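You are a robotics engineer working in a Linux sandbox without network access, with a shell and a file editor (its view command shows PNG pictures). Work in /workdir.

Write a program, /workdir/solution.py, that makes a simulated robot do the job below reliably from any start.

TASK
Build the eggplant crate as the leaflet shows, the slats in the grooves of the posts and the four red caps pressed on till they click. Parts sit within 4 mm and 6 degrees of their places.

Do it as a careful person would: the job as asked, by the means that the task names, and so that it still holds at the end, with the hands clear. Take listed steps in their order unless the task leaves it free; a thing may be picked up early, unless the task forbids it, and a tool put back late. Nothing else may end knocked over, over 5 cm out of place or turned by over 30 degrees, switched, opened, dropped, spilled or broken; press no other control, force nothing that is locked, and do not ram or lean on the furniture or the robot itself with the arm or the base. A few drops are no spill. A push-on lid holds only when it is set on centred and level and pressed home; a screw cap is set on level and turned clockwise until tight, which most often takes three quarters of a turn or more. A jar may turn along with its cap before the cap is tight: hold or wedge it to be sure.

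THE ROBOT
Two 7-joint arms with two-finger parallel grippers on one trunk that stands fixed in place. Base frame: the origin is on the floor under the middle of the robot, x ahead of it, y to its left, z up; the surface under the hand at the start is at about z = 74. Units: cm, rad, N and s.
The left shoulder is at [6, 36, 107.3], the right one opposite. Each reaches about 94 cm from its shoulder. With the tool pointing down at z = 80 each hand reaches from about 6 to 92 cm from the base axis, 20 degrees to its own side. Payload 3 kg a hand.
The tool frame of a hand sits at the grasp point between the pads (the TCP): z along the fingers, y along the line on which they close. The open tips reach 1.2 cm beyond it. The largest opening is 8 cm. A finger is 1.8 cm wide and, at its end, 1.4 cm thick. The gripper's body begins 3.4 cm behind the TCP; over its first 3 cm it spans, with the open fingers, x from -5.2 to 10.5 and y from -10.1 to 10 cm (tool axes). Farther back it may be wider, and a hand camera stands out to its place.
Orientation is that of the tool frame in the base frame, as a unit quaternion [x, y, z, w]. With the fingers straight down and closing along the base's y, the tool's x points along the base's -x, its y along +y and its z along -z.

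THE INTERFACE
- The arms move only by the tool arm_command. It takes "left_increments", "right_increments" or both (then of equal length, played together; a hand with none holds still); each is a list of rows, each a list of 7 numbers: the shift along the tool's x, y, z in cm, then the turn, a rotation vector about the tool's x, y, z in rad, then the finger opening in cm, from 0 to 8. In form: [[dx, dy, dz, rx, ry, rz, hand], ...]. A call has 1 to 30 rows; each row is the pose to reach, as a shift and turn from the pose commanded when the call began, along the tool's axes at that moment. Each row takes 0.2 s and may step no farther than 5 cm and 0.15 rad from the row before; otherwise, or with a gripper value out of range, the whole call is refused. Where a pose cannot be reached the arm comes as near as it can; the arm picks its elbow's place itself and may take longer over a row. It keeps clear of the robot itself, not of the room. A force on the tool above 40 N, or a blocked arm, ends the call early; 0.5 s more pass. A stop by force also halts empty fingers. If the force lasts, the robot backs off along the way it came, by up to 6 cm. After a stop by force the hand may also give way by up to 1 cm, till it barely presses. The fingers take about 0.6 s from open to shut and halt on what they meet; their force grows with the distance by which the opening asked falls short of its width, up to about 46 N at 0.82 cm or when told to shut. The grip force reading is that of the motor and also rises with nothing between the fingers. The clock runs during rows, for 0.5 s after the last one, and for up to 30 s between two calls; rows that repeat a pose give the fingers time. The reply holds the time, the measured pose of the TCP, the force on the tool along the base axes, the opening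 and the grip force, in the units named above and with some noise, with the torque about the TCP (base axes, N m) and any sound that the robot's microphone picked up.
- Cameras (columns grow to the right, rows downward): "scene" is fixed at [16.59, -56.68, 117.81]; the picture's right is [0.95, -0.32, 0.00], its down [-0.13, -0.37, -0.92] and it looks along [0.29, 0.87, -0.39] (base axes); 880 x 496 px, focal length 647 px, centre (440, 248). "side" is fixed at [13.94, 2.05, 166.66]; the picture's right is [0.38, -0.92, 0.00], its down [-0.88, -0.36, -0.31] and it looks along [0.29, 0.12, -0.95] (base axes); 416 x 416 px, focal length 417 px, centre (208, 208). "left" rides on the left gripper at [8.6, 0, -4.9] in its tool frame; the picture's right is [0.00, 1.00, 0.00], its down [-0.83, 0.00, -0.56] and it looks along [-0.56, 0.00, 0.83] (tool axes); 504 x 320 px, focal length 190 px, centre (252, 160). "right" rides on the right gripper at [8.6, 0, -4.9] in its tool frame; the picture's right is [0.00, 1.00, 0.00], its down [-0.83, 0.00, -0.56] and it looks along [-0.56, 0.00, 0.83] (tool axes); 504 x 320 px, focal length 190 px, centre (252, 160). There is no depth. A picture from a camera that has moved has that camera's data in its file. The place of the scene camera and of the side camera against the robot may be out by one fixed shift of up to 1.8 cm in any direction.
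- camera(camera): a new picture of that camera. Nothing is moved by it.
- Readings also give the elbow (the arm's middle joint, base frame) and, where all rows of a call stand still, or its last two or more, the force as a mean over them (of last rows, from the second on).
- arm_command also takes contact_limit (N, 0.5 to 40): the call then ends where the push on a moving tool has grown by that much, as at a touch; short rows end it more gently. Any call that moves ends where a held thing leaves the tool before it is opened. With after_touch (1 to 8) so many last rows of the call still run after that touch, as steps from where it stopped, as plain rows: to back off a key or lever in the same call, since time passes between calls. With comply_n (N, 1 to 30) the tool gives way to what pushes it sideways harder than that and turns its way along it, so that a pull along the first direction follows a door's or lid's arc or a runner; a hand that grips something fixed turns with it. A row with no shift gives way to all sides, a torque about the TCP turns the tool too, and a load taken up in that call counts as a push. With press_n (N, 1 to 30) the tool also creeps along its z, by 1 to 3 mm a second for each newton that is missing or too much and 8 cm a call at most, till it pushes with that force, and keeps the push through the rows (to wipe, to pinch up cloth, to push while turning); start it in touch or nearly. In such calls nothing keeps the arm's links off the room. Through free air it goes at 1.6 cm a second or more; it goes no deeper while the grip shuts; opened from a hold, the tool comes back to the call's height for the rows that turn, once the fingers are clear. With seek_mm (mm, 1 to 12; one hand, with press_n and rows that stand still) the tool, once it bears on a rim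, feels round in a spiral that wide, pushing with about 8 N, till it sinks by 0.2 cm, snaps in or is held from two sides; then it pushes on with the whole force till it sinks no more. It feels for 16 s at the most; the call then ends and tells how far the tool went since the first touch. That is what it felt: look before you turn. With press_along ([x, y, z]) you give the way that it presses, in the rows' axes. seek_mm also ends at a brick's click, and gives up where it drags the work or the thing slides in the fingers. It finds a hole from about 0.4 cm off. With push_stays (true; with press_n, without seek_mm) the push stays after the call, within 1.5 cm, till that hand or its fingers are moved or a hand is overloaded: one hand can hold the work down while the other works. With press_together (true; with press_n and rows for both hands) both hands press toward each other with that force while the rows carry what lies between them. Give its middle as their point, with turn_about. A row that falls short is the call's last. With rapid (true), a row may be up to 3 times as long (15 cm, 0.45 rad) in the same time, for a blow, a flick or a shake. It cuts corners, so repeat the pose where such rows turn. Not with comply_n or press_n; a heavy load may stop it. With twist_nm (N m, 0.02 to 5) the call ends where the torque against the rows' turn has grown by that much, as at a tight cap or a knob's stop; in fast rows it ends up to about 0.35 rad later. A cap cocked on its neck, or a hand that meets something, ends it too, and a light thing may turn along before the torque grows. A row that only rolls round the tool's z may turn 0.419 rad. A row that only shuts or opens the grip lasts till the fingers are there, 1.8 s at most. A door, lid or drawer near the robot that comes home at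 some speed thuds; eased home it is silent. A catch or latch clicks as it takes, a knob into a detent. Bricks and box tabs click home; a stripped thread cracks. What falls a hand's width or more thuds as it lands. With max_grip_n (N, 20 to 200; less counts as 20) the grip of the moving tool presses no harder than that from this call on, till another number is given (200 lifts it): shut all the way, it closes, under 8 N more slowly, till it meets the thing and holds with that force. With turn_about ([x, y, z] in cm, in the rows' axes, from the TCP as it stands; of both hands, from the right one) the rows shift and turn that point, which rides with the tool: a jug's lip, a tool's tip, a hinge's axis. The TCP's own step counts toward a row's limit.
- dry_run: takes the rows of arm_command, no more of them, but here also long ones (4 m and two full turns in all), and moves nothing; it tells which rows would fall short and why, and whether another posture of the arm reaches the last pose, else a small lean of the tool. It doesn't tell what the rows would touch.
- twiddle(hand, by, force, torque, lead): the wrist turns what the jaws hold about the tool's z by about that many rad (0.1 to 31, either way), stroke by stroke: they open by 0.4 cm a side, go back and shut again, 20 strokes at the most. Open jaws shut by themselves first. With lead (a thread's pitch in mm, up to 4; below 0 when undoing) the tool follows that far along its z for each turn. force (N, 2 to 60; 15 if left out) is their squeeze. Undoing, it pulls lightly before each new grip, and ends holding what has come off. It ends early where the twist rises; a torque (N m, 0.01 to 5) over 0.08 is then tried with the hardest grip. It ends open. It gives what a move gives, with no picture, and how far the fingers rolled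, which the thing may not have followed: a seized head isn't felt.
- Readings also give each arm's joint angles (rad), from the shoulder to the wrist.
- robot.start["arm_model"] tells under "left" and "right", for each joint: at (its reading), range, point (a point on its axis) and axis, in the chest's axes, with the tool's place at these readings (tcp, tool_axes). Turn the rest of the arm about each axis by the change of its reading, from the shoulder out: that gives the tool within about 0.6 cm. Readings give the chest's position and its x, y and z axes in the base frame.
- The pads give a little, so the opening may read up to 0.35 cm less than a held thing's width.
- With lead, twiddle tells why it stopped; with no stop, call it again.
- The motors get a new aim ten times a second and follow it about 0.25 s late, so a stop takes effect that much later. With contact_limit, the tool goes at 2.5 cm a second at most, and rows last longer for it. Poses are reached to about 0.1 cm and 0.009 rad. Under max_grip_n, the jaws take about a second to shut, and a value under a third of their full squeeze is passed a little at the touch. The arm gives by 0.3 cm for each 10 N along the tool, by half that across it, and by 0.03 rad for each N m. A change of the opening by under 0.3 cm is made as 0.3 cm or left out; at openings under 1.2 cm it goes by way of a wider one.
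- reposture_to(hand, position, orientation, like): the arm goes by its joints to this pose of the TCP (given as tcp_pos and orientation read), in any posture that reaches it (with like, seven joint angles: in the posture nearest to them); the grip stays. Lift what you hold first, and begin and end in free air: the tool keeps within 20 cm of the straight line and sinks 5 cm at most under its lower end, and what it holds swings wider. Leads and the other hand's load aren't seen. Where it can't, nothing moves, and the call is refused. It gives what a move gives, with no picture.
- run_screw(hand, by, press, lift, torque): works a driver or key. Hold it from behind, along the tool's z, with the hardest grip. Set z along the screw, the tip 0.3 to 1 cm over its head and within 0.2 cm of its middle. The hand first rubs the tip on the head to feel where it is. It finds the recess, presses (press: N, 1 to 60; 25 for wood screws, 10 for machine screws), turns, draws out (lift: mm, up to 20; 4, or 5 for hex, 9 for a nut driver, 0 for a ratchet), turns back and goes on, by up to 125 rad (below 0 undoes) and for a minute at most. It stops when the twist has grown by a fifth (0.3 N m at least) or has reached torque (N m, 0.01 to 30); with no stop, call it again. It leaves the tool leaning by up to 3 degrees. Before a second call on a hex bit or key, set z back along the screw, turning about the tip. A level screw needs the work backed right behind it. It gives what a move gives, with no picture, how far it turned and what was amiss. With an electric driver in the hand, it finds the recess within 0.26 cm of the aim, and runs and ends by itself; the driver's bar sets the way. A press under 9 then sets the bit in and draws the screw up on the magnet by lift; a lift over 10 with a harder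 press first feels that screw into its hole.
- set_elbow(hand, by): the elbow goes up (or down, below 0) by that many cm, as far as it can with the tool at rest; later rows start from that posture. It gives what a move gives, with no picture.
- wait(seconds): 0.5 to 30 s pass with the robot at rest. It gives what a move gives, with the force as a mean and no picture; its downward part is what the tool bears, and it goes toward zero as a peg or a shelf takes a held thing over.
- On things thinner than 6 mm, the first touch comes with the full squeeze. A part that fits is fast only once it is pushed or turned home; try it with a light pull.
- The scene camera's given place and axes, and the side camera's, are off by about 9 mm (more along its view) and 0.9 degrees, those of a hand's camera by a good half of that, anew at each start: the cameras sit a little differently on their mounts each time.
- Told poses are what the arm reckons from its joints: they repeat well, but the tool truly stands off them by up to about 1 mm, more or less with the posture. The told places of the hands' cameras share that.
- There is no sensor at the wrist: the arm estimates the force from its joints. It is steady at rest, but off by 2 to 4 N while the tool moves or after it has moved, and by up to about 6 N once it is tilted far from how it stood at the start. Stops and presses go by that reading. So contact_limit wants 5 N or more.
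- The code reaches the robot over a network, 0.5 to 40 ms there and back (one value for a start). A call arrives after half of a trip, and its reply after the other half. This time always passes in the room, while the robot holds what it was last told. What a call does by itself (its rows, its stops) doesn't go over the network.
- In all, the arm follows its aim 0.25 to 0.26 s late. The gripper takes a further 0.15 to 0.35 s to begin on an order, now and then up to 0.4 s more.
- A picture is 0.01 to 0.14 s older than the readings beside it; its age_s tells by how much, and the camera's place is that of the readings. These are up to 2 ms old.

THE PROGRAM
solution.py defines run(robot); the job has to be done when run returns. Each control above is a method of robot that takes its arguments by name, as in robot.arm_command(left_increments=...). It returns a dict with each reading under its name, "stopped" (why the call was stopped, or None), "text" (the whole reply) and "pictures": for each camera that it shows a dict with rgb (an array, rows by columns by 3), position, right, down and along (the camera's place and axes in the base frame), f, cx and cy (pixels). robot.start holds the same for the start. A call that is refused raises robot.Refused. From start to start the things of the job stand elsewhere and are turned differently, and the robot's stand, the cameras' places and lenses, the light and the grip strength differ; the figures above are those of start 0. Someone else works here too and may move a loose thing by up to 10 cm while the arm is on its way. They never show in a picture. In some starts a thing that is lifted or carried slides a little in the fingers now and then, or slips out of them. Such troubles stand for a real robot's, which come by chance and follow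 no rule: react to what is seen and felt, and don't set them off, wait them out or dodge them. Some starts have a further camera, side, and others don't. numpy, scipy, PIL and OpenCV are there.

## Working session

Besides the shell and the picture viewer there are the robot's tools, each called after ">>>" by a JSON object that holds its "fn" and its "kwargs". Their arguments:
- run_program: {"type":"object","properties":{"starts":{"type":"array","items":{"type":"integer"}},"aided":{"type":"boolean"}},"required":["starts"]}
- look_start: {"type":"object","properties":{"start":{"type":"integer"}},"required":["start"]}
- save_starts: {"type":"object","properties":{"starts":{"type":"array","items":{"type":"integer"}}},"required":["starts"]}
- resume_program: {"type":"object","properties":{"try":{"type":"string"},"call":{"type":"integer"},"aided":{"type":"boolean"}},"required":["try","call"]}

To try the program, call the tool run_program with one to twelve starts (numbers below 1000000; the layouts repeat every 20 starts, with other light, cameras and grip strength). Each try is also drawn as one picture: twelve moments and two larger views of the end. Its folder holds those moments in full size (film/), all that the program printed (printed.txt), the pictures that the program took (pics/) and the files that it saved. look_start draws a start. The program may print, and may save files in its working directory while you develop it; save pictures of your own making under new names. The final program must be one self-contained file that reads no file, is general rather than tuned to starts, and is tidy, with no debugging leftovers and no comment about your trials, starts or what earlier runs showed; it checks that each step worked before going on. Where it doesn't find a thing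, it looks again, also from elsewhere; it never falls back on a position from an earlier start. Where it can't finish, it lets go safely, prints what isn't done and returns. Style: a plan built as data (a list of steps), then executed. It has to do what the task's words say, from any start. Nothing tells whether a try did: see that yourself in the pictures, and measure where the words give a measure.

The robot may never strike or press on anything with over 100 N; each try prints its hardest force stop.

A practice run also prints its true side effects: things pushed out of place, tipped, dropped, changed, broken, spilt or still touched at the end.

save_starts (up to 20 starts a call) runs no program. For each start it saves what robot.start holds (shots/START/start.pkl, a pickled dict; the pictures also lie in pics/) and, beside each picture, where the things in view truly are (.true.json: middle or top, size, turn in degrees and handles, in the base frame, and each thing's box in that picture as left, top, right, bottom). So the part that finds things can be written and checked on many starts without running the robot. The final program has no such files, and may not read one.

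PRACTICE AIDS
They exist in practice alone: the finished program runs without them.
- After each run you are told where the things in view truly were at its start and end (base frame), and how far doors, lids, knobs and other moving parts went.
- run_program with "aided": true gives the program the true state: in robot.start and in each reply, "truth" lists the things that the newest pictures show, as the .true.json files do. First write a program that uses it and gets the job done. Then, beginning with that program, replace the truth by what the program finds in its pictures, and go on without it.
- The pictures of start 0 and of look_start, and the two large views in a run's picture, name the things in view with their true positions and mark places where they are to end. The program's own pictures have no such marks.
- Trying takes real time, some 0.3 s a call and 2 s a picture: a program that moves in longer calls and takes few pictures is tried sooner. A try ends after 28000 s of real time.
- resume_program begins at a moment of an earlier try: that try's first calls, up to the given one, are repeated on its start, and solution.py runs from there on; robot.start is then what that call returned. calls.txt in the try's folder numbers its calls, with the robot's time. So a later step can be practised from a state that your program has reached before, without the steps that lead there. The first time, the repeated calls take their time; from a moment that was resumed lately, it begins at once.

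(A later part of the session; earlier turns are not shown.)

```bash
cd /workdir; cat parts/g_job.py
```

```text
# ------------------------------------------------------------------ knowing what is where

IN_RACK = (0.2, 0.2, 0.03, 0.02, 0.02, 0.05)
IN_SOCKET = (0.06, 0.06, 0.01, 0.005, 0.005, 0.04)
AS_GRIPPED = (0.5, 0.05, 0.5, 0.005, 0.012, 0.01)
IN_HAND = (0.5, 0.05, 0.5, 0.005, 0.1, 0.01)
IN_HAND_ROUGHLY = (0.5, 0.2, 0.5, 0.2, 0.1, 0.1)
ON_TABLE = (1.0, 1.0, 0.02, 0.005, 0.005, 0.2)
LOOSE = (0.5, 0.5, 0.5, 0.15, 0.15, 0.15)
FREE = (0.3, 0.3, 0.3, 0.05, 0.05, 0.05)
STILL = (0.1, 0.1, 0.1, 0.01, 0.01, 0.01)

PARKED = tool_pose(42, -42, 106, 50, -10)
HIGH_UP = [tool_pose(44, 18, 110, 0, 20), tool_pose(60, 18, 110, 0, 15)]
HOVER = 2.2                             # a load is measured this far over where it first meets its seat
ALL_ROUND = ((0, 10), (65, 20), (-60, 5), (-120, 10), (-180, 25))


class Scene:
    """The two arms, and what they have seen."""

    def __init__(self, robot):
        self.left, self.right = Arm(robot, 'left'), Arm(robot, 'right')
        self.left.other, self.right.other = self.right, self.left
        self.fixtures = {}          # floor, racks and leaflet by kind
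        self.parts = []
        self.base = {}              # part -> the floor or rack that it stands in
        self.homes = {}             # slat rack -> where it stood at first
        self.seated = {}            # seat's name -> part
        self.wall = np.array([0, 1.0, 52.0])
        self.edge = 45.0            # the x at which the table begins
        self.asides = itertools.cycle((0, -1, 1))       # a look that is repeated is taken from elsewhere
        self.level = TABLE          # the height that the hands keep above, higher while parts may lie anywhere
        self.surveyed = False

    def things(self, without=()):
        return [thing for thing in [*self.fixtures.values(), *self.parts] if thing not in without]

    def relief(self, *without):
        vice = [self.right.hand] if self.right.load else []
        return Relief(self.things((*without, self.left.load)) + vice, self.wall, self.level)

    def with_contents(self, thing):
        return [thing] + [part for part in self.parts if self.base.get(part) is thing]

    def missing(self):
        return [kind for kind, (count, _) in KIT.items() for _ in range(count - sum(part.kind == kind for part in self.parts))]

    def in_crate(self, part):
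        return (abs(apply(inv(self.fixtures['floor'].pose) @ part.pose, part.shape.points)[:, :2]) < (10.7, 7.4)).all(1).any()

    def on_table(self, points):
        """Whether something with these points lies safely on the free part of the table."""
        return points[:, 0].mean() > self.edge + 3 and 0 < (self.wall[2] - points[:, :2] @ self.wall[:2]).min() < WORK_WIDTH

    def astray(self, part):
        """Whether a part is anywhere but in a rack, in its seat or, if it is a cap, upright beside the crate."""
        return part not in self.base and (part.kind != 'cap' or lean_of(part.pose) > 10 or self.in_crate(part))

    def seat_pose(self, seat):
        """Where the seat is now: slats and caps go by the posts as these truly stand."""
        pose = self.fixtures[seat.base].pose @ seat.pose if seat.base else seat.pose
        posts = [self.seated[name].pose for name in seat.posts if name in self.seated]
        if len(posts) == 1 and seat.kind == 'cap':
            return posts[0] @ shift(z=POST_HEIGHT - CAP_DEPTH)
        if len(posts) == 2:
            a, b = (apply(inv(pose) @ post, (0, 0, POST_HEIGHT)) for post in posts)
            return pose @ upright(*(a + b)[:2] / 2, 0, np.degrees(np.arctan((b - a)[1] / (b - a)[0])))
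        return pose

    def sits_in(self, part, seat):
        middle = shift(*part.shape.middle)
        gaps = [apart(self.seat_pose(seat) @ twirl @ middle, part.pose @ middle) for twirl in seat.turns]
        return part.kind == seat.kind and any(distance < 0.35 and angle < 5.5 for distance, angle in gaps)

    # ---- looking

    def view_of(self, arm, point, distance, yaw, pitch):
        """A picture of the point from about this far and this way round, or None if the hand can't get there."""
        relief, axes = self.relief(), tool_pose(0, 0, 0, yaw, pitch)
        goal = shift(*(point - apply(axes @ MOUNT, (0, 0, distance)))) @ axes
        hand, inward = arm.outline(8), unit(np.array([50, 20 * arm.sign]) - goal[:2, 3])
        for way in range(0, 15, 2):
            pose = shift(*way * inward) @ goal
            pose = raised(pose, max(relief.rise(apply(pose, hand), 2.5) + 2.5, 0))
            if arm.ease(pose) > 0.2 and relief.wall_gap(apply(pose, hand)) > 2.5 and arm.get_to(pose, relief, 8):
                return arm.look()
        return None

    def views_of(self, arm, point, distance, angles=ALL_ROUND, aside=0):
        return [view for view in [self.view_of(arm, point, distance, yaw + 20 * aside, pitch) for yaw, pitch in angles] if view]

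    def watch(self):
        """Brings the right hand's camera to where it sees the left hand's load from the side."""
        arm, relief, load = self.right, self.relief(), self.left.load
        options = []
        for yaw, distance in itertools.product(range(0, 111, 10), (22, 25, 28, 31, 35)):
            axes = tool_pose(0, 0, 0, yaw, -35)
            pose = shift(*(load.middle - 1.5 * UP - apply(axes @ MOUNT, (0, 0, distance)))) @ axes
            options.append((distance / (abs(axes[:3, 0] @ self.left.pose[:3, 1]) + 0.3) + 0.05 * abs(yaw - 70), pose))
        with suppress(Trouble):
            for _, pose in sorted(options, key=lambda option: option[0]) if not arm.load else ():
                roomy = arm.ease(pose) > 0.2 and relief.rise(apply(pose, arm.outline(8)), 1.5) < -2
                if roomy and arm.gap_to_other([raised(pose, z) for z in (0, 5, 10)], 8) > 3 and arm.get_to(pose, relief, 8, berth=2.5):
                    return

    def best_of(self, views, things, poses, play, reaches=(3, 2), far=0, pivot=None):
        """Fits things as one body, starting with the first at each of the poses; keeps the fit that the views bear out best."""
        pivot = shift(*things[0].shape.middle * (play in (LOOSE, FREE, STILL))) if pivot is None else pivot
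        group, tried = Group(things, play, things[0].pose @ pivot), []
        for pose in poses:
            group.move_to(pose @ pivot)
            group.origin = group.pivot
            fit(views, [group], self.things(), reaches, far=far)
            share, length = support(views, things, self.things(), creases=True)
            tried.append(((share - 0.6) * length if share > 0.6 else share - 1, share, group.pivot))
        _, share, pose = max(tried, key=lambda result: result[0])
        group.move_to(pose)
        return share

    def refine(self, views, part):
        """Measures a part in its rack; a post may face any of four ways."""
        turns = QUARTERS if part.kind == 'post' else (0,)
        return self.best_of(views, [part], [part.pose @ turn('z', angle) for angle in turns], IN_RACK)

    def locate(self, views, fixture):
        """Measures the floor or a rack with what stands in it, and tries round about if it isn't where it was thought to be."""
        things, pose = self.with_contents(fixture), fixture.pose
        share = self.best_of(views, things, [pose], STANDING, (4, 4, 3, 2), 8)
        for enough, steps in ((0.68, (0, -1.5, 1.5)), (0.45, range(-9, 10, 3))):
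            if share < enough:
                poses = [shift(x, y) @ pose @ turn('z', yaw) for x in steps for y in steps for yaw in (0, -8, 8)]
                share = self.best_of(views, things, [fixture.pose] + poses, STANDING, (4, 3, 2), 12)

    def track(self, views, fixture):
        things = self.with_contents(fixture)
        fit(views, [Group(things, STANDING)], self.things(), (4, 3, 2), far=8)
        if support(views, things, self.things())[0] < 0.5:
            self.locate(views, fixture)
        if support(views, things, self.things())[0] < 0.5:
            raise Trouble(f'the {fixture.kind} is not where it was')

    def stands_flat(self, fixture):
        """Whether a look shows that the floor or a rack still stands on the table."""
        things, before = self.with_contents(fixture), fixture.pose
        share = self.best_of([self.left.look()], things, [before], LOOSE, (6, 4, 3, 2), 10)
        risen = apply(fixture.pose, fixture.shape.corners)[:, 2].max() - apply(before, fixture.shape.corners)[:, 2].max()
        Group(things, RIGID).move_to(before)
        return share > 0.55 and risen < 0.8

    def side_view(self, fixture):
        """A picture from the right hand, with its camera's place set by the fixture."""
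        view = self.right.look()
        view.lens = copy.copy(view.lens)
        fit([view], [Group(self.with_contents(fixture), RIGID)], self.things(), (4, 3, 2), view.lens, 6)
        return view

    def measure_load(self, own, side, firm):
        """Measures how the load sits in the fingers, from the hand's own view and from the side."""
        arm = self.left
        part, pivot, play = arm.load, inv(arm.hold), IN_HAND if firm else IN_HAND_ROUGHLY
        if self.best_of([own, side], [part], [part.pose], AS_GRIPPED if firm else play, (3, 2), 0, pivot) < 0.8:
            slides = [turn(axis, angle) for axis in ('y' if firm else 'xy') for angle in (0, *range(-33, 34, 6))]
            slides += [shift(x, 0, z) for x in (-0.6, 0, 0.6) for z in (-0.6, 0, 0.6)]
            first = part.pose
            self.best_of([own, side], [part], [own.tool @ slide @ arm.hold for slide in slides], play, (4, 3, 2), 8, pivot)
            self.best_of([own, side], [part], [first, part.pose], AS_GRIPPED if firm else play, (3, 2), 0, pivot)
        arm.hold = inv(own.tool) @ part.pose

    # ---- the first look round

    def survey(self):
        if self.surveyed:
            return
        self.right.go(PARKED)
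        self.right.trail, self.parts, self.base, views, aside = [], [], {}, [], next(self.asides)
        for pose in HIGH_UP:
            self.left.go(shift(y=7 * aside) @ pose, opening=8)
            views.append(self.left.look())
        self.find_fixtures(views)
        floor = self.fixtures['floor']
        views += self.views_of(self.left, floor.pose[:3, 3], 22, ((0, 0), (70, 25), (-90, 0), (-180, 25), (-135, 0), (-45, 30)))
        for kind in RACKS:
            views += self.views_of(self.left, self.fixtures[kind].pose[:3, 3], 24, [(-20, 15)])
        if calibrate(views, [Group([floor], STANDING)], self.things()) < 0.7:
            raise Trouble('the floor cannot be made out')
        for kind in RACKS:
            self.locate(views, self.fixtures[kind])
        fit(views, [Group([self.fixtures['leaflet']], (2, 2, 0.05, 0.001, 0.02, 0.1))], self.things(), (8, 6, 4, 3))
        for part in self.parts:
            self.refine(views, part)
        overhead = Overhead(views)
        self.wall, self.edge = overhead.wall(self.fixtures['long rack'].pose[1, 3] + 5), overhead.near_edge()
        self.homes = {self.fixtures[kind]: self.fixtures[kind].pose for kind in ('long rack', 'short rack')}
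        self.find_caps(views)
        self.calibrate_right()
        self.surveyed = True

    def calibrate_right(self):
        rack = self.fixtures['short rack']
        self.left.travel(tool_pose(42, 34, 104), self.relief())
        views = self.views_of(self.right, rack.pose[:3, 3], 24, ((0, 0), (130, 20), (70, -20)))
        groups = [Group(self.with_contents(self.fixtures[kind]), RIGID) for kind in ('short rack', 'floor')]
        calibrate(views, groups, self.things())
        self.right.retrace()

    def find_fixtures(self, views):
        overhead = Overhead(views)
        free = np.ones(overhead.grid.shape[:2], bool)
        for kind, look in LOOKS.items():
            allowed = free
            if kind == 'leaflet':
                way = overhead.grid - self.fixtures['floor'].pose[:2, 3]
                allowed = (way[..., 0] > 5) & (way[..., 0] < 35) & (abs(way[..., 1]) < 25)
            _, pose = overhead.search(look, allowed, 1)[0]
            self.fixtures[kind] = Thing(kind, pose)
            free = free & (np.linalg.norm(overhead.grid - pose[:2, 3], axis=2) > 10)
            for held, place in RACKS.get(kind, []):
                self.parts.append(Thing(held, pose @ place))
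                self.base[self.parts[-1]] = self.fixtures[kind]
        self.wall = overhead.wall(self.fixtures['long rack'].pose[1, 3] + 5)

    def find_caps(self, views):
        """Finds the caps that stand on the table or on the plate of the posts' rack by their colour."""
        leaflet = self.fixtures['leaflet']
        for view in views:
            _, _, stats, centres = cv2.connectedComponentsWithStats((colours(view)['red'] > 0.5).astype(np.uint8))
            for area, centre in zip(stats[1:, cv2.CC_STAT_AREA], centres[1:]):
                spot = view.on_level(centre, TABLE + 1.2)
                size = area * (apply(inv(view.pose), spot)[2] / view.focal) ** 2
                caps = [part for part in self.parts if part.kind == 'cap']
                if not 4 < size < 30 or view.covered(spot[None], [leaflet])[0] or any(np.linalg.norm(cap.middle - spot) < 2.6 for cap in caps):
                    continue
                cap = Thing('cap', np.eye(4))
                if self.best_of(views, [cap], [upright(*spot[:2], TABLE + 0.1, yaw) for yaw in (0, 30, 60)], LOOSE, (8, 6, 4, 3, 2)) > 0.55:
                    self.settle(views, cap)
                    self.parts.append(cap)

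    def settle(self, views, cap):
        """Sets a cap that stands nearly upright level on what is under it, unless the views speak against that."""
        if lean_of(cap.pose) < 12:
            leaning, share = cap.pose, support(views, [cap], self.things(), creases=True)[0]
            under = self.relief(cap).rise(np.array([[*cap.pose[:2, 3], 0]]), 0)
            if self.best_of(views, [cap], [upright(*cap.pose[:2, 3], under, yaw_of(cap.pose))], STANDING) < share - 0.06:
                cap.pose = leaning

    # ---- looking again after a mishap

    def take_stock(self):
        """Checks that all is still where it was, and finds again what isn't."""
        arm, spot, aside = self.left, np.r_[self.left.pose[:2, 3], TABLE + 2], next(self.asides) if self.missing() else 0
        arm.go(raised(arm.aim, np.clip(104 - arm.aim[2, 3], 0, 6)), 1.5)
        self.right.retrace()
        self.level = TABLE + 14
        views = self.views_of(arm, spot, 26)
        for pose in HIGH_UP[:0 if self.right.load else 2]:
            arm.travel(pose, self.relief(), 8)
            views.append(arm.look())
        self.drop_absent(views)
        for fixture in [None, *(self.fixtures[kind] for kind in ('floor', *RACKS))]:
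            if self.missing():
                more = self.views_of(arm, fixture.middle, 28, aside=aside) if fixture else []
                self.search(more + views[-2:] if more else views)
        self.level = TABLE
        for part in [part for part in self.parts if part not in self.base and part is not self.right.load]:
            if self.astray(part):
< truncated lines 269-524 >
... self.left
        if not arm.heard:
            arm.move([arm.aim] * 10, press_n=30, press_along=arm.downward)
        if not arm.heard:
            arm.go(raised(arm.aim, -0.6), 0.04, contact_limit=6)
        if not arm.heard:
            arm.go(raised(arm.aim, -0.6), 0.2)
        return bool(arm.heard)

    def set_in(self, seat, twirl):
        """Puts the load in the seat, and checks that it stays there."""
        arm, part = self.left, self.left.load
        if not any(self.lower_into(seat, twirl) for _ in range(3)):
            raise Trouble(f'the {seat.kind} does not go in')
        if seat.kind == 'cap' and seat.base and not self.press_home():
            raise Trouble('the cap did not click')
        self.let_go()
        part.pose = self.seat_pose(seat) @ twirl
        if not seat.base:
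            self.take_stock()
            return
        views = [arm.look()]
        self.track(views, self.fixtures[seat.base])
        views.append(self.side_view(self.fixtures[seat.base]))
        if self.best_of(views, [part], [self.seat_pose(seat) @ twirl], FREE) < 0.6 or (seat in SEATS and not self.sits_in(part, seat)):
            raise Trouble(f'the {seat.kind} does not sit right')
        self.note_seated(views, part, seat)

    def hand_over(self, seat, twirl):
        """Gives the load to the right hand, which turns it on edge."""
        left, right, part = self.left, self.right, self.left.load
        right.retrace()
        left.travel(seat.pose @ twirl @ inv(left.hold), self.relief(), ways=self.ways_round(left.aim, seat.pose))
        right.go(seat.tool @ shift(z=-12))
        self.measure_load(left.look(), right.look(), self.firm)
        left.go(left.true_to(seat.pose @ twirl @ inv(left.hold)), 1.0)
        right.go(seat.tool @ shift(z=-4), 2.0, opening=2.6)
        if not right.go(right.true_to(seat.tool), 0.5, contact_limit=8):
            raise Trouble(f'the right hand met the {part.kind}')
        right.grip(0)
        if abs(right.width - 0.7) > 0.3:
            right.grip(2.6)
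            raise Trouble(f'the right hand missed the {part.kind}')
        right.load, right.hold = part, inv(seat.tool) @ seat.pose @ twirl
        self.let_go()
        right.go(VICE)

    def bring(self, choice):
        """Carries out a choice. False if there is none."""
        if not choice.part:
            return False
        if not self.left.load:
            self.take(choice.part, choice.grip)
        try:
            (self.hand_over if isinstance(choice.seat, Vice) else self.set_in)(choice.seat, choice.twirl)
        finally:
            if self.left.load:
                self.misses.append(self.seat_pose(choice.seat) @ choice.twirl @ choice.grip.tool)
        return True

    # ---- making room

    def slide(self, thing, goals):
        """Slides a rack over the table, or the divider along its slot, to the first of the goals for which the hand has room."""
        arm = self.left
        here, there = self.relief(*[thing][thing.kind in RACKS:]), self.relief(*self.with_contents(thing))

        def cost(grip, pose, relief):
            return tightness(relief, apply(pose @ grip.tool, hand_skin(grip.opening))) + strain(arm, pose @ grip.tool, 10)

        grips = [(grip.cost + cost(grip, thing.pose, here), grip) for grip in GRIPS[thing.kind]]
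        grips = [(first, grip) for first, grip in grips if first < np.inf]
        for goal in goals if grips else ():
            total, grip = min(((first + cost(grip, goal, there), grip) for first, grip in grips), key=lambda option: option[0])
            if total < np.inf:
                step = inv(thing.pose) @ goal
                hold = self.grasp(thing, grip)
                arm.go(arm.true_to(thing.pose @ step @ inv(hold)), 0.4, contact_limit=15)
                Group(self.with_contents(thing), RIGID).move_to(arm.pose @ hold)
                self.let_go()
                self.track([arm.look()], self.base.get(thing, thing))
                return True
        return False

    def shift_divider(self, parts, seat, limit):
        """Slides the divider half out of its slot, for it stands in the hand's way to the short slats."""
        rack = self.fixtures['short rack']
        for divider in [part for part in self.with_contents(rack) if part.kind == 'divider' and seat.kind == 'short slat']:
            start, relief, options = divider.pose, self.relief(rack, divider), []
            for x in (-4.6, 4.6):
                divider.pose = start @ shift(*(inv(start) @ rack.pose @ (x, 0, 0, 1))[:1])
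                if relief.rise(apply(divider.pose, divider.shape.points), 0.5) < 0:
                    costs = [self.choose([part], [seat]).cost for part in parts]
                    options += [(np.minimum(costs, 20).sum(), divider.pose)] * int(min(costs) < limit - 1)
            divider.pose = start
            return self.slide(divider, [goal for _, goal in sorted(options, key=lambda option: option[0])])
        return False

    def rack_goals(self, rack, *without):
        """The poses to which a rack can slide, the nearest first."""
        relief, foot, options = self.relief(*self.with_contents(rack), *without), rack.shape.points + 0.2 * UP, []
        for x, y, yaw in itertools.product(range(-6, 7, 2), range(-7, 8), (0, -10, 10, -20, 20)):
            way = [shift(k * x, k * y) @ rack.pose @ turn('z', k * yaw) for k in (0.5, 1)]
            if all(relief.rise(points, 0.5) < 0 < relief.wall_gap(points) - 0.5 and self.on_table(points) for points in (apply(T, foot) for T in way)):
                options.append((np.hypot(x, y) + 0.12 * abs(yaw), way[-1]))
        return [goal for _, goal in sorted(options, key=lambda option: option[0])]

    def pull_away(self, part):
        """Slides a slat rack away from a part that lies near it."""
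        outline = cKDTree(apply(part.pose, part.shape.points)[:, :2])
        for rack in self.homes:
            def gap(pose):
                return min(outline.query(apply(pose, rack.shape.points)[:, :2])[0].min(), 7)
            goals = [goal for goal in self.rack_goals(rack, part) if gap(goal) > gap(rack.pose) + 2] if gap(rack.pose) < 5 else []
            if self.slide(rack, sorted(goals, key=lambda goal: -gap(goal))):
                self.take_stock()
                return True
        return False

    def shift_rack(self, rack, kind):
        """Slides the rack a little, to where the hand has room to take the parts of this kind."""
        arm, things = self.left, self.with_contents(rack)
        relief = self.relief(*things)

        def within_reach(goal):
            def roomy(tool):
                return tightness(relief, apply(tool, hand_skin(1.9))) == 0 and arm.ease(tool) > 0.2
            places = [goal @ inv(rack.pose) @ part.pose for part in things if part.kind == kind]
            return sum(any(roomy(place @ grip.tool) for grip in GRIPS[kind] if grip.cost < 0.6) for place in places)

        goals, now = self.rack_goals(rack), within_reach(rack.pose)
        counts = sorted({sum(part.kind == kind for part in things), now + 1}, reverse=True)
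        return self.slide(rack, (goal for count in counts if count > now for goal in goals if within_reach(goal) >= count))

    def drag(self, part, margin):
        """Drags a part under the fingertips, this far clear of other things, to where there is room to take it."""
        arm, relief, alone, flat = self.left, self.relief(part), Relief([part], self.wall), lying(part)
        points, hand, yaw = apply(part.pose, part.shape.points), hand_skin(1.2), heading(part)
        takes = [(flat.pose @ grip.approach, grip.opening) for grip in loose_grips(flat, Relief([flat], self.wall)) if grip.firm][:40:3]

        @lru_cache(maxsize=None)
        def clear(x, y):
            there = points + (x, y, 0)
            return self.on_table(there) and relief.rise(there, margin if np.hypot(x, y) > 3 else 0) < 0.25

        @lru_cache(maxsize=None)
        def roomy(x, y):
            return relief.rise(apply(shift(x, y) @ flat.pose, flat.shape.points), 0.5) < 0.1 and any(
                arm.ease(shift(x, y) @ take) > 0.6 and tightness(relief, apply(shift(x, y) @ take, hand_skin(opening + 1))) == 0
                for take, opening in takes)

        for touch in touches(part, alone) if shortest_way(yaw, clear, roomy) else ():
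            def passable(x, y):
                return clear(x, y) and strain(arm, shift(x, y) @ touch, 6) + tightness(relief, apply(shift(x, y) @ touch, hand)) < np.inf
            free = strain(arm, touch, 7, 14) + tightness(relief, apply(touch, hand)) < np.inf
            way = free and shortest_way(yaw, passable, roomy)
            if way:
                arm.travel(raised(touch, 3), self.relief(), 1.2, onward=3)
                if not arm.go(raised(touch, -1.5), 0.4, contact_limit=7):
                    arm.move([T @ arm.aim for T in way], press_n=10, press_along=arm.downward)
                    part.pose = shift(*(arm.pose - touch)[:2, 3]) @ part.pose
                self.take_stock()
                return True
        return False

    def unbuild(self, stray):
        """Takes one of the parts of the crate that bar the hand's way to a stray part back to its rack."""
        def within_reach(without):
            return any(strain(self.left, stray.pose @ grip.approach, 7, 14) < np.inf for grip in loose_grips(stray, self.relief(*without)))

        capped = [('post', *name[1:]) for name in self.seated if name[0] == 'cap']
        slatted = [post for seat in SEATS if seat.name in self.seated for post in seat.posts]
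        removable = [self.seated[seat.name] for seat in SEATS if seat.name in self.seated and not set(seat.posts) & set(capped)
                     and not (seat.name in slatted and capped)]
        if within_reach([]) or not within_reach(removable):
            return False
        for part in list(removable):
            others = [other for other in removable if other is not part]
            removable = others if within_reach(others) else removable
        held = [seat for seat in SEATS if self.seated.get(seat.name) in removable][-1]
        upon = [seat for seat in SEATS if seat.name in self.seated and (held.name in seat.posts or held.posts and seat.posts == held.posts)]
        part = self.seated[([held] + upon)[-1].name]
        return self.bring(self.choose([part], [seat for seat in self.spare_seats(part) if seat.base]))

    # ---- the steps

    def fetch(self, parts, seat):
        """Takes one of some awkwardly placed parts to the seat, back to its rack, or a step nearer to that."""
        return any(self.bring(self.choose([part], [seat] * (part.kind == seat.kind) + self.spare_seats(part), any_grip=True))
                   for part in parts)

    def free(self, part):
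        """Does one thing toward making room to take a stray part."""
        return self.drag(part, 0.5) or self.unbuild(part) or self.pull_away(part) or self.drag(part, 0)

    def advance(self, seat):
        """Does one thing toward filling the seat: first of all it sees to the stray parts. False if nothing can be done."""
        strays = [part for part in self.parts if self.astray(part) and (part.kind != 'cap' or seat.kind == 'cap' or self.in_crate(part))]
        strays.sort(key=lambda part: (part.kind == 'post' and lean_of(part.pose) < 10, -part.middle[2]))
        if any(self.fetch([part], seat) or self.free(part) for part in strays):
            if len(strays) > 1 and not self.right.load:
                self.take_stock()
            return True
        if any(self.in_crate(part) for part in strays):
            return False
        parts = [part for part in self.parts if part.kind == seat.kind and part not in self.seated.values() and not self.astray(part)]
        choice = self.choose(parts, [seat])
        if choice.cost > 7 and parts and seat.kind.endswith('slat'):
            if self.shift_divider(parts, seat, choice.cost) or self.shift_rack(self.base[parts[0]], seat.kind):
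                return True
        return self.bring(choice) or self.fetch(parts, seat) or any(self.free(part) for part in parts if part not in self.base)

    def fit_part(self, seat):
        """Fills the seat, and before it any earlier one that has been emptied again."""
        for _ in range(14):
            empty = [other for other in SEATS[:SEATS.index(seat) + 1] if other.name not in self.seated]
            if not empty:
                self.misses = []
                return
            if not self.advance(empty[0]):
                break
        raise Trouble(f'no {empty[0].kind} can be brought to its place')

    def restore_racks(self):
        for rack, home in self.homes.items():
            distance, angle = apart(rack.pose, home)
            if distance > 2.5 or angle > 15:
                goals = [(np.dot(apart(goal, home), (1, 0.2)), goal) for goal in self.rack_goals(rack)]
                self.slide(rack, [goal for off, goal in sorted(goals, key=lambda option: option[0]) if off < distance + 0.2 * angle - 1])

    def clear_hands(self):
        self.right.retrace()
        self.left.travel(tool_pose(42, 25, 106), self.relief(), 8)

    def recover(self):
        """After a mishap: puts down what the left hand still holds, and looks at everything again."""
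        arm, part = self.left, self.left.load
        if part:
            arm.go(raised(arm.aim, 3), 1.0)
            self.right.retrace()
            grip = Grip(inv(arm.hold), np.eye(4), arm.width, arm.width + 1.2, 0, self.firm)
            seats = [seat for seat in self.spare_seats(part) if not (self.firm and isinstance(seat, Vice))]
            if not self.bring(self.destination(part, grip, seats, self.relief())):
                raise Trouble(f'there is no place to put the {part.kind}')
        if self.surveyed:
            self.take_stock()

    def give_up(self):
        """Sets down what the hands hold where they are, and tells what isn't done."""
        for arm in (self.left, self.right):
            with suppress(Trouble):
                if arm.load:
                    arm.go(raised(arm.aim, TABLE - arm.aim[2, 3]), 0.5, contact_limit=7)
                    arm.load = None
                    arm.grip(min(arm.width + 1.2, 8))
                    arm.go(raised(arm.aim, 12), 1.5)
        with suppress(Trouble):
            self.clear_hands()
        print('Not done:', ', '.join(seat.kind for seat in SEATS if seat.name not in self.seated) or 'clearing the hands')


def run(robot):
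    job, mishaps, most_seated = Job(robot), 0, 0
    while mishaps < MAX_MISHAPS:
        try:
            if mishaps:
                job.recover()
            for name, *arguments in PLAN:
                getattr(job, name)(*arguments)
            return
        except (Trouble, robot.Refused) as trouble:
            print('Mishap:', trouble)
            mishaps = 1 if len(job.seated) > most_seated else mishaps + 1
            most_seated = max(most_seated, len(job.seated))
    job.give_up()
```

```bash
cd /workdir; sed -n 262,530p parts/g_job.py
```

```text
        for fixture in [None, *(self.fixtures[kind] for kind in ('floor', *RACKS))]:
            if self.missing():
                more = self.views_of(arm, fixture.middle, 28, aside=aside) if fixture else []
                self.search(more + views[-2:] if more else views)
        self.level = TABLE
        for part in [part for part in self.parts if part not in self.base and part is not self.right.load]:
            if self.astray(part):
                self.inspect(part)

    def drop_absent(self, views):
        """Measures floor and racks anew, and forgets the parts that aren't where they were."""
        for kind in ('floor', *RACKS):
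            self.locate(views, self.fixtures[kind])
        for part in [part for part in self.parts if part is not self.right.load]:
            before, middle = part.pose, shift(*part.shape.middle)
            share = self.best_of(views, [part], [before], FREE)
            distance, angle = apart(before @ middle, part.pose @ middle)
            part.pose = before
            if share < 0.62 or distance > 0.35 or angle > 6:
                self.forget(part)

    def note_seated(self, views, part, seat):
        self.base[part], in_crate = self.fixtures[seat.base], seat in SEATS
        if in_crate:
            self.seated[seat.name] = part
        pose = self.seat_pose(seat)
        if part.kind == 'post' and not in_crate:
            pose = upright(*pose[:3, 3], yaw_of(part.pose))
        self.best_of(views, [part], [pose], IN_SOCKET if in_crate else IN_RACK)

    def note_loose(self, part):
        self.base.pop(part, None)
        self.seated = {name: other for name, other in self.seated.items() if other is not part}

    def forget(self, part):
        self.parts.remove(part)
        self.note_loose(part)

    def search(self, views):
        """Searches the views for the missing parts; if there are several, each once more with the others in their places."""
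        wanted = [Thing(kind, np.eye(4)) for kind in self.missing()]
        for part in wanted * min(len(wanted), 2):
            poses = [part.pose] if part in self.parts else []
            self.parts = [other for other in self.parts if other is not part]
            poses += self.vacancies(part) + poses_along(edge_cloud(views, self.things(), KIT[part.kind][1]), part.kind, self.things())
            if poses and self.best_of(views, [part], poses, LOOSE, (4, 3, 2, 2)) > 0.55 and self.orient(views, part) > 0.68 and self.lies_free(part):
                self.parts.append(part)
                if part.kind == 'cap':
                    self.settle(views, part)

    def vacancies(self, part, within=np.inf):
        """The poses of the empty seats in the crate that the part could be in, as far as they are this near to it."""
        seats = [seat for seat in SEATS if seat.kind == part.kind and seat.name not in self.seated and set(seat.posts) <= set(self.seated)]
        return [pose for pose in map(self.seat_pose, seats) if np.linalg.norm(apply(pose, part.shape.middle) - part.middle) < within
                and overlap(part.shape, pose, self.things([part])) < 0.4]

    def orient(self, views, part):
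        return self.best_of(views, [part], [part.pose @ twirl for twirl in MISTAKABLE[part.kind]], LOOSE, (3, 3, 2))

    def lies_free(self, part):
        return overlap(part.shape, part.pose, self.things([part])) < 0.4

    def inspect(self, part):
        """Measures a stray part from near by; it may turn out to have fallen into a seat."""
        views = self.views_of(self.left, part.middle, 19)
        self.best_of(views, [part], [part.pose] + self.vacancies(part, 2), LOOSE, (4, 3, 2), 6)
        if self.orient(views, part) < 0.62 or not self.lies_free(part):
            self.forget(part)
            return
        for seat in SEATS + rack_seats(part.kind):
            if part.kind != 'cap' and seat.name not in self.seated and self.sits_in(part, seat):
                self.note_seated(views, part, seat)


# ------------------------------------------------------------------ the job

Choice = namedtuple('Choice', 'cost part grip seat twirl', defaults=(np.inf, None, None, None, None))


class Job(Scene):
    def __init__(self, robot):
        super().__init__(robot)
        self.misses = []            # tool poses at which taking or setting has failed of late
        self.firm = True            # whether the left hand's load sits square in the fingers

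    # ---- choosing

    def failed_before(self, tool):
        return sum(8 * np.exp(-distance / 3 - angle / 15) for distance, angle in (apart(tool, T) for T in self.misses))

    def destination(self, part, grip, seats, relief, limit=np.inf):
        """The best of the seats for a part that is held in this way."""
        best, yaw, corners = Choice(limit), coordinates(part.pose @ grip.tool)[3], hand_shape(round(grip.width + 1.2, 1)).corners
        for seat in [seat for seat in seats if seat.cost < limit and (grip.firm or not seat.base)]:
            pose = self.seat_pose(seat)
            for twirl in seat.turns:
                put = pose @ twirl @ grip.tool
                possible = seat.cost < best.cost and (corners @ put[2, :3]).min() + put[2, 3] + seat.may_fall > TABLE + 0.2
                cost = seat.cost + strain(self.left, put, seat.entry + HOVER) + self.failed_before(put) if possible else np.inf
                if cost < best.cost:
                    cost += abs(wrap(coordinates(put)[3] - yaw)) / 180 + seat.release(relief, put, grip.width + 1.2)[0]
                if cost < best.cost:
                    best = Choice(cost, part, grip, seat, twirl)
        return best

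    def choose(self, parts, seats, any_grip=False):
        """The best way to take one of the parts and bring it to one of the seats."""
        best = Choice()
        for part in parts:
            relief = self.relief(part)
            burden = 10 * relief.buries(part)
            for grip in loose_grips(part, self.relief()) if any_grip else GRIPS[part.kind]:
                if burden + grip.cost >= best.cost:
                    break
                take = part.pose @ grip.approach
                cost = burden + grip.cost + tightness(relief, apply(take, hand_skin(grip.opening)))
                if cost < best.cost and part.shape.depth(apply(grip.tool, BODY_SKIN)).max() < -0.4:
                    cost += strain(self.left, take, 7, 14) + self.failed_before(take)
                    choice = self.destination(part, grip, seats, relief, best.cost - cost) if cost < best.cost else Choice()
                    if choice.part:
                        best = choice._replace(cost=cost + choice.cost)
        return best

    def spare_seats(self, part):
        """Where a part can be put for the time being."""
        relief, seats = self.relief(part), []
        for seat in rack_seats(part.kind):
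            points = apply(self.seat_pose(seat), part.shape.points)
            if self.relief(part, self.fixtures[seat.base]).rise(points, 0.5) < 0:
                seats.append(seat)
        if part.kind in ('long slat', 'short slat', 'divider') and not self.right.load:
            seats += [Vice(part.kind, roll) for roll in (-90, -60, -120, -30)]
        for spot in relief.free_spots(part.shape.radius + 0.5, self.edge):
            for seat in table_seats(part.kind, spot):
                if part.kind == 'post':
                    again = seat.pose @ tool_pose(0, 0, 8.0, 0, -45)
                    seat.cost += min(tightness(relief, apply(raised(again, 0.6), hand_skin(3.7))) + strain(self.left, again), 12)
                seats.append(seat)
        return seats

    def ways_round(self, start, goal):
        """Two short ways (lists of x, y) from pose to pose that lead round the crate's front rather than over or behind it."""
        floor, ways = self.fixtures['floor'].pose, []
        behind = 0, 4 * np.sign(apply(inv(floor), self.fixtures['leaflet'].middle)[1])
        corners = [apply(floor, (a * 15, b * 12, 0)) for a, b in CORNERS]
        for stops in itertools.chain(*(itertools.permutations(corners, count) for count in range(3))):
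            ends = apply(inv(floor), [start[:3, 3], *stops, goal[:3, 3]])[:, :2]
            legs = [np.linspace(a, b, 30)[:, None] - behind for a, b in zip(ends, ends[1:])]
            over = [(abs(leg) < np.add(CORNER, [(-1, 3), (2, 6)])).all(2).sum(1).mean() for leg in legs]
            ways.append((np.linalg.norm(np.diff(ends, axis=0), axis=1) @ (1 + 2 * np.array(over)), [stop[:2] for stop in stops]))
        return [stops for _, stops in sorted(ways, key=lambda way: way[0])[:2]]

    # ---- taking and setting parts

    def grasp(self, thing, grip):
        """Looks at the thing from just over it and shuts the fingers on it. Gives its pose in the tool frame."""
        arm = self.left
        self.right.retrace()
        self.misses.append(thing.pose @ grip.approach)
        arm.travel(raised(thing.pose @ grip.approach, 5), self.relief(), grip.opening, onward=5)
        views, before = [arm.look()], thing.pose
        if thing.kind in RACKS:
            self.track(views, thing)
        elif thing in self.base:
            self.track(views, self.base[thing])
            self.refine(views, thing)
        elif self.astray(thing):
            self.best_of(views, [thing], [before], STILL)
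        else:
            self.best_of(views, [thing], [before], ON_TABLE, (4, 4, 3, 2), 12)
        if support(views, [thing], self.things())[0] < 0.48:
            thing.pose = before
            raise Trouble(f'the {thing.kind} is not where it was')
        goal = arm.true_to(thing.pose @ grip.approach)
        above, lowest = raised(goal, 3), raised(goal, -0.5 * grip.shallow)
        if not arm.move(line(arm.aim, above, 1.0) + [above] + line(above, lowest, 0.5), contact_limit=8):
            if not grip.shallow or arm.pose[2, 3] > goal[2, 3] + 0.15:
                raise Trouble(f'the fingers met something beside the {thing.kind}')
            arm.go(raised(arm.aim, 0.06))
        error = untwist(inv(arm.pose) @ thing.pose @ grip.approach)
        arm.grip(0)
        if arm.width < 0.45 or (grip.firm and abs(arm.width - grip.width) > 0.35):
            arm.grip(grip.opening)
            raise Trouble(f'the fingers missed the {thing.kind}')
        self.misses.pop()
        return twist(error * (1, 0, 1, 0, 1, 0)) @ inv(grip.tool)

    def take(self, part, grip):
        """Lifts a part, and sets it down again if it is jammed so that the crate comes along."""
        arm, in_crate = self.left, self.in_crate(part)
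        arm.hold = self.grasp(part, grip)
        arm.load, self.firm = part, grip.firm
        self.note_loose(part)
        if self.right.load:
            self.right.load = None
            self.right.grip(2.6)
            self.right.go(VICE @ shift(z=-12), 2.0)
            self.right.trail = [PARKED]
            self.right.retrace()
        start = arm.aim
        arm.go(raised(start, 2.5), 0.6)
        if in_crate and not self.stands_flat(self.fixtures['floor']):
            arm.go(start, 0.3, contact_limit=8)
            self.misses.append(start)
            self.let_go()
            raise Trouble(f'the {part.kind} is jammed in the crate')

    def let_go(self):
        arm = self.left
        arm.load = None
        arm.grip(min(round(arm.width, 1) + 1.2, 8))
        arm.go(raised(arm.aim, 6), 1.5)

    def line_up(self, seat, twirl):
        """Brings the load over its seat and measures both, once more if it has turned in the fingers. Gives the tool's goal."""
        arm, base = self.left, self.fixtures[seat.base or 'floor']
        for _ in range(3):
            hold = arm.hold
            over = raised(self.seat_pose(seat) @ twirl @ inv(hold), seat.entry + HOVER)
            ways = self.ways_round(arm.aim, over) if seat.kind != 'post' else ()
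            arm.travel(over, self.relief(), ways=ways, onward=seat.entry + HOVER - seat.may_fall)
            self.watch()
            own = arm.look()
            if seat.base:
                self.track([own], base)
            side = self.side_view(base) if seat.base else self.right.look()
            if seat.posts:
                fit([own, side], [Group([self.seated[name]], IN_SOCKET) for name in seat.posts], self.things(), (2, 2))
            self.measure_load(own, side, self.firm)
            if apart(hold, arm.hold)[1] < 6:
                return self.seat_pose(seat) @ twirl @ inv(arm.hold)
            self.right.retrace()
        raise Trouble(f'the {seat.kind} does not stay put in the fingers')

    def lower_into(self, seat, twirl):
        """Lowers the load into its seat. False if it stuck on the way, and has been lifted off again."""
        arm, put = self.left, self.line_up(seat, twirl)
        relief, opening = self.relief(), round(arm.width + 1.2, 1)
        height = seat.release(relief, put, opening)[1]
        if seat in SEATS and relief.rise(apply(raised(put, height), hand_skin(opening)), 0.125) > 0.15:
            raise Trouble(f'the hand has no room to set the {seat.kind} in')
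        way = max(seat.ways_in(self.seat_pose(seat), put), key=lambda way: (arm.ease(way[0]), arm.gap_to_other(way[:1], 0)))
        way = [raised(T, max(put[2, 3] + height - T[2, 3], 0)) for T in way]
        arm.go(arm.true_to(way[0]), 0.5)
        *way, goal = (arm.true_to(T) for T in [*way, raised(put, height)])
        poses = line(arm.aim, way[0]) + [T for a, b in zip(way, way[1:]) for T in line(a, b, 0.15)] + line(way[-1], goal, 0.5)
        arm.move(poses, contact_limit=9)

        def stuck():
            return seat.base and arm.pose[2, 3] - goal[2, 3] > (0.55 if seat.kind == 'cap' else 0.4)

        if stuck() and seat.kind in ('post', 'cap'):
            arm.move([arm.aim], press_n=12, seek_mm=3, press_along=arm.downward)
        if not stuck():
            return True
        arm.go(raised(way[0], 4), 0.5)
        self.measure_load(arm.look(), self.side_view(self.fixtures[seat.base]), self.firm)
        self.right.retrace()
        return False

    def press_home(self):
        """Presses the held cap down, harder by steps, till it clicks."""
        arm = self.left
        if not arm.heard:
            arm.move([arm.aim] * 10, press_n=30, press_along=arm.downward)
        if not arm.heard:
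            arm.go(raised(arm.aim, -0.6), 0.04, contact_limit=6)
        if not arm.heard:
            arm.go(raised(arm.aim, -0.6), 0.2)
```

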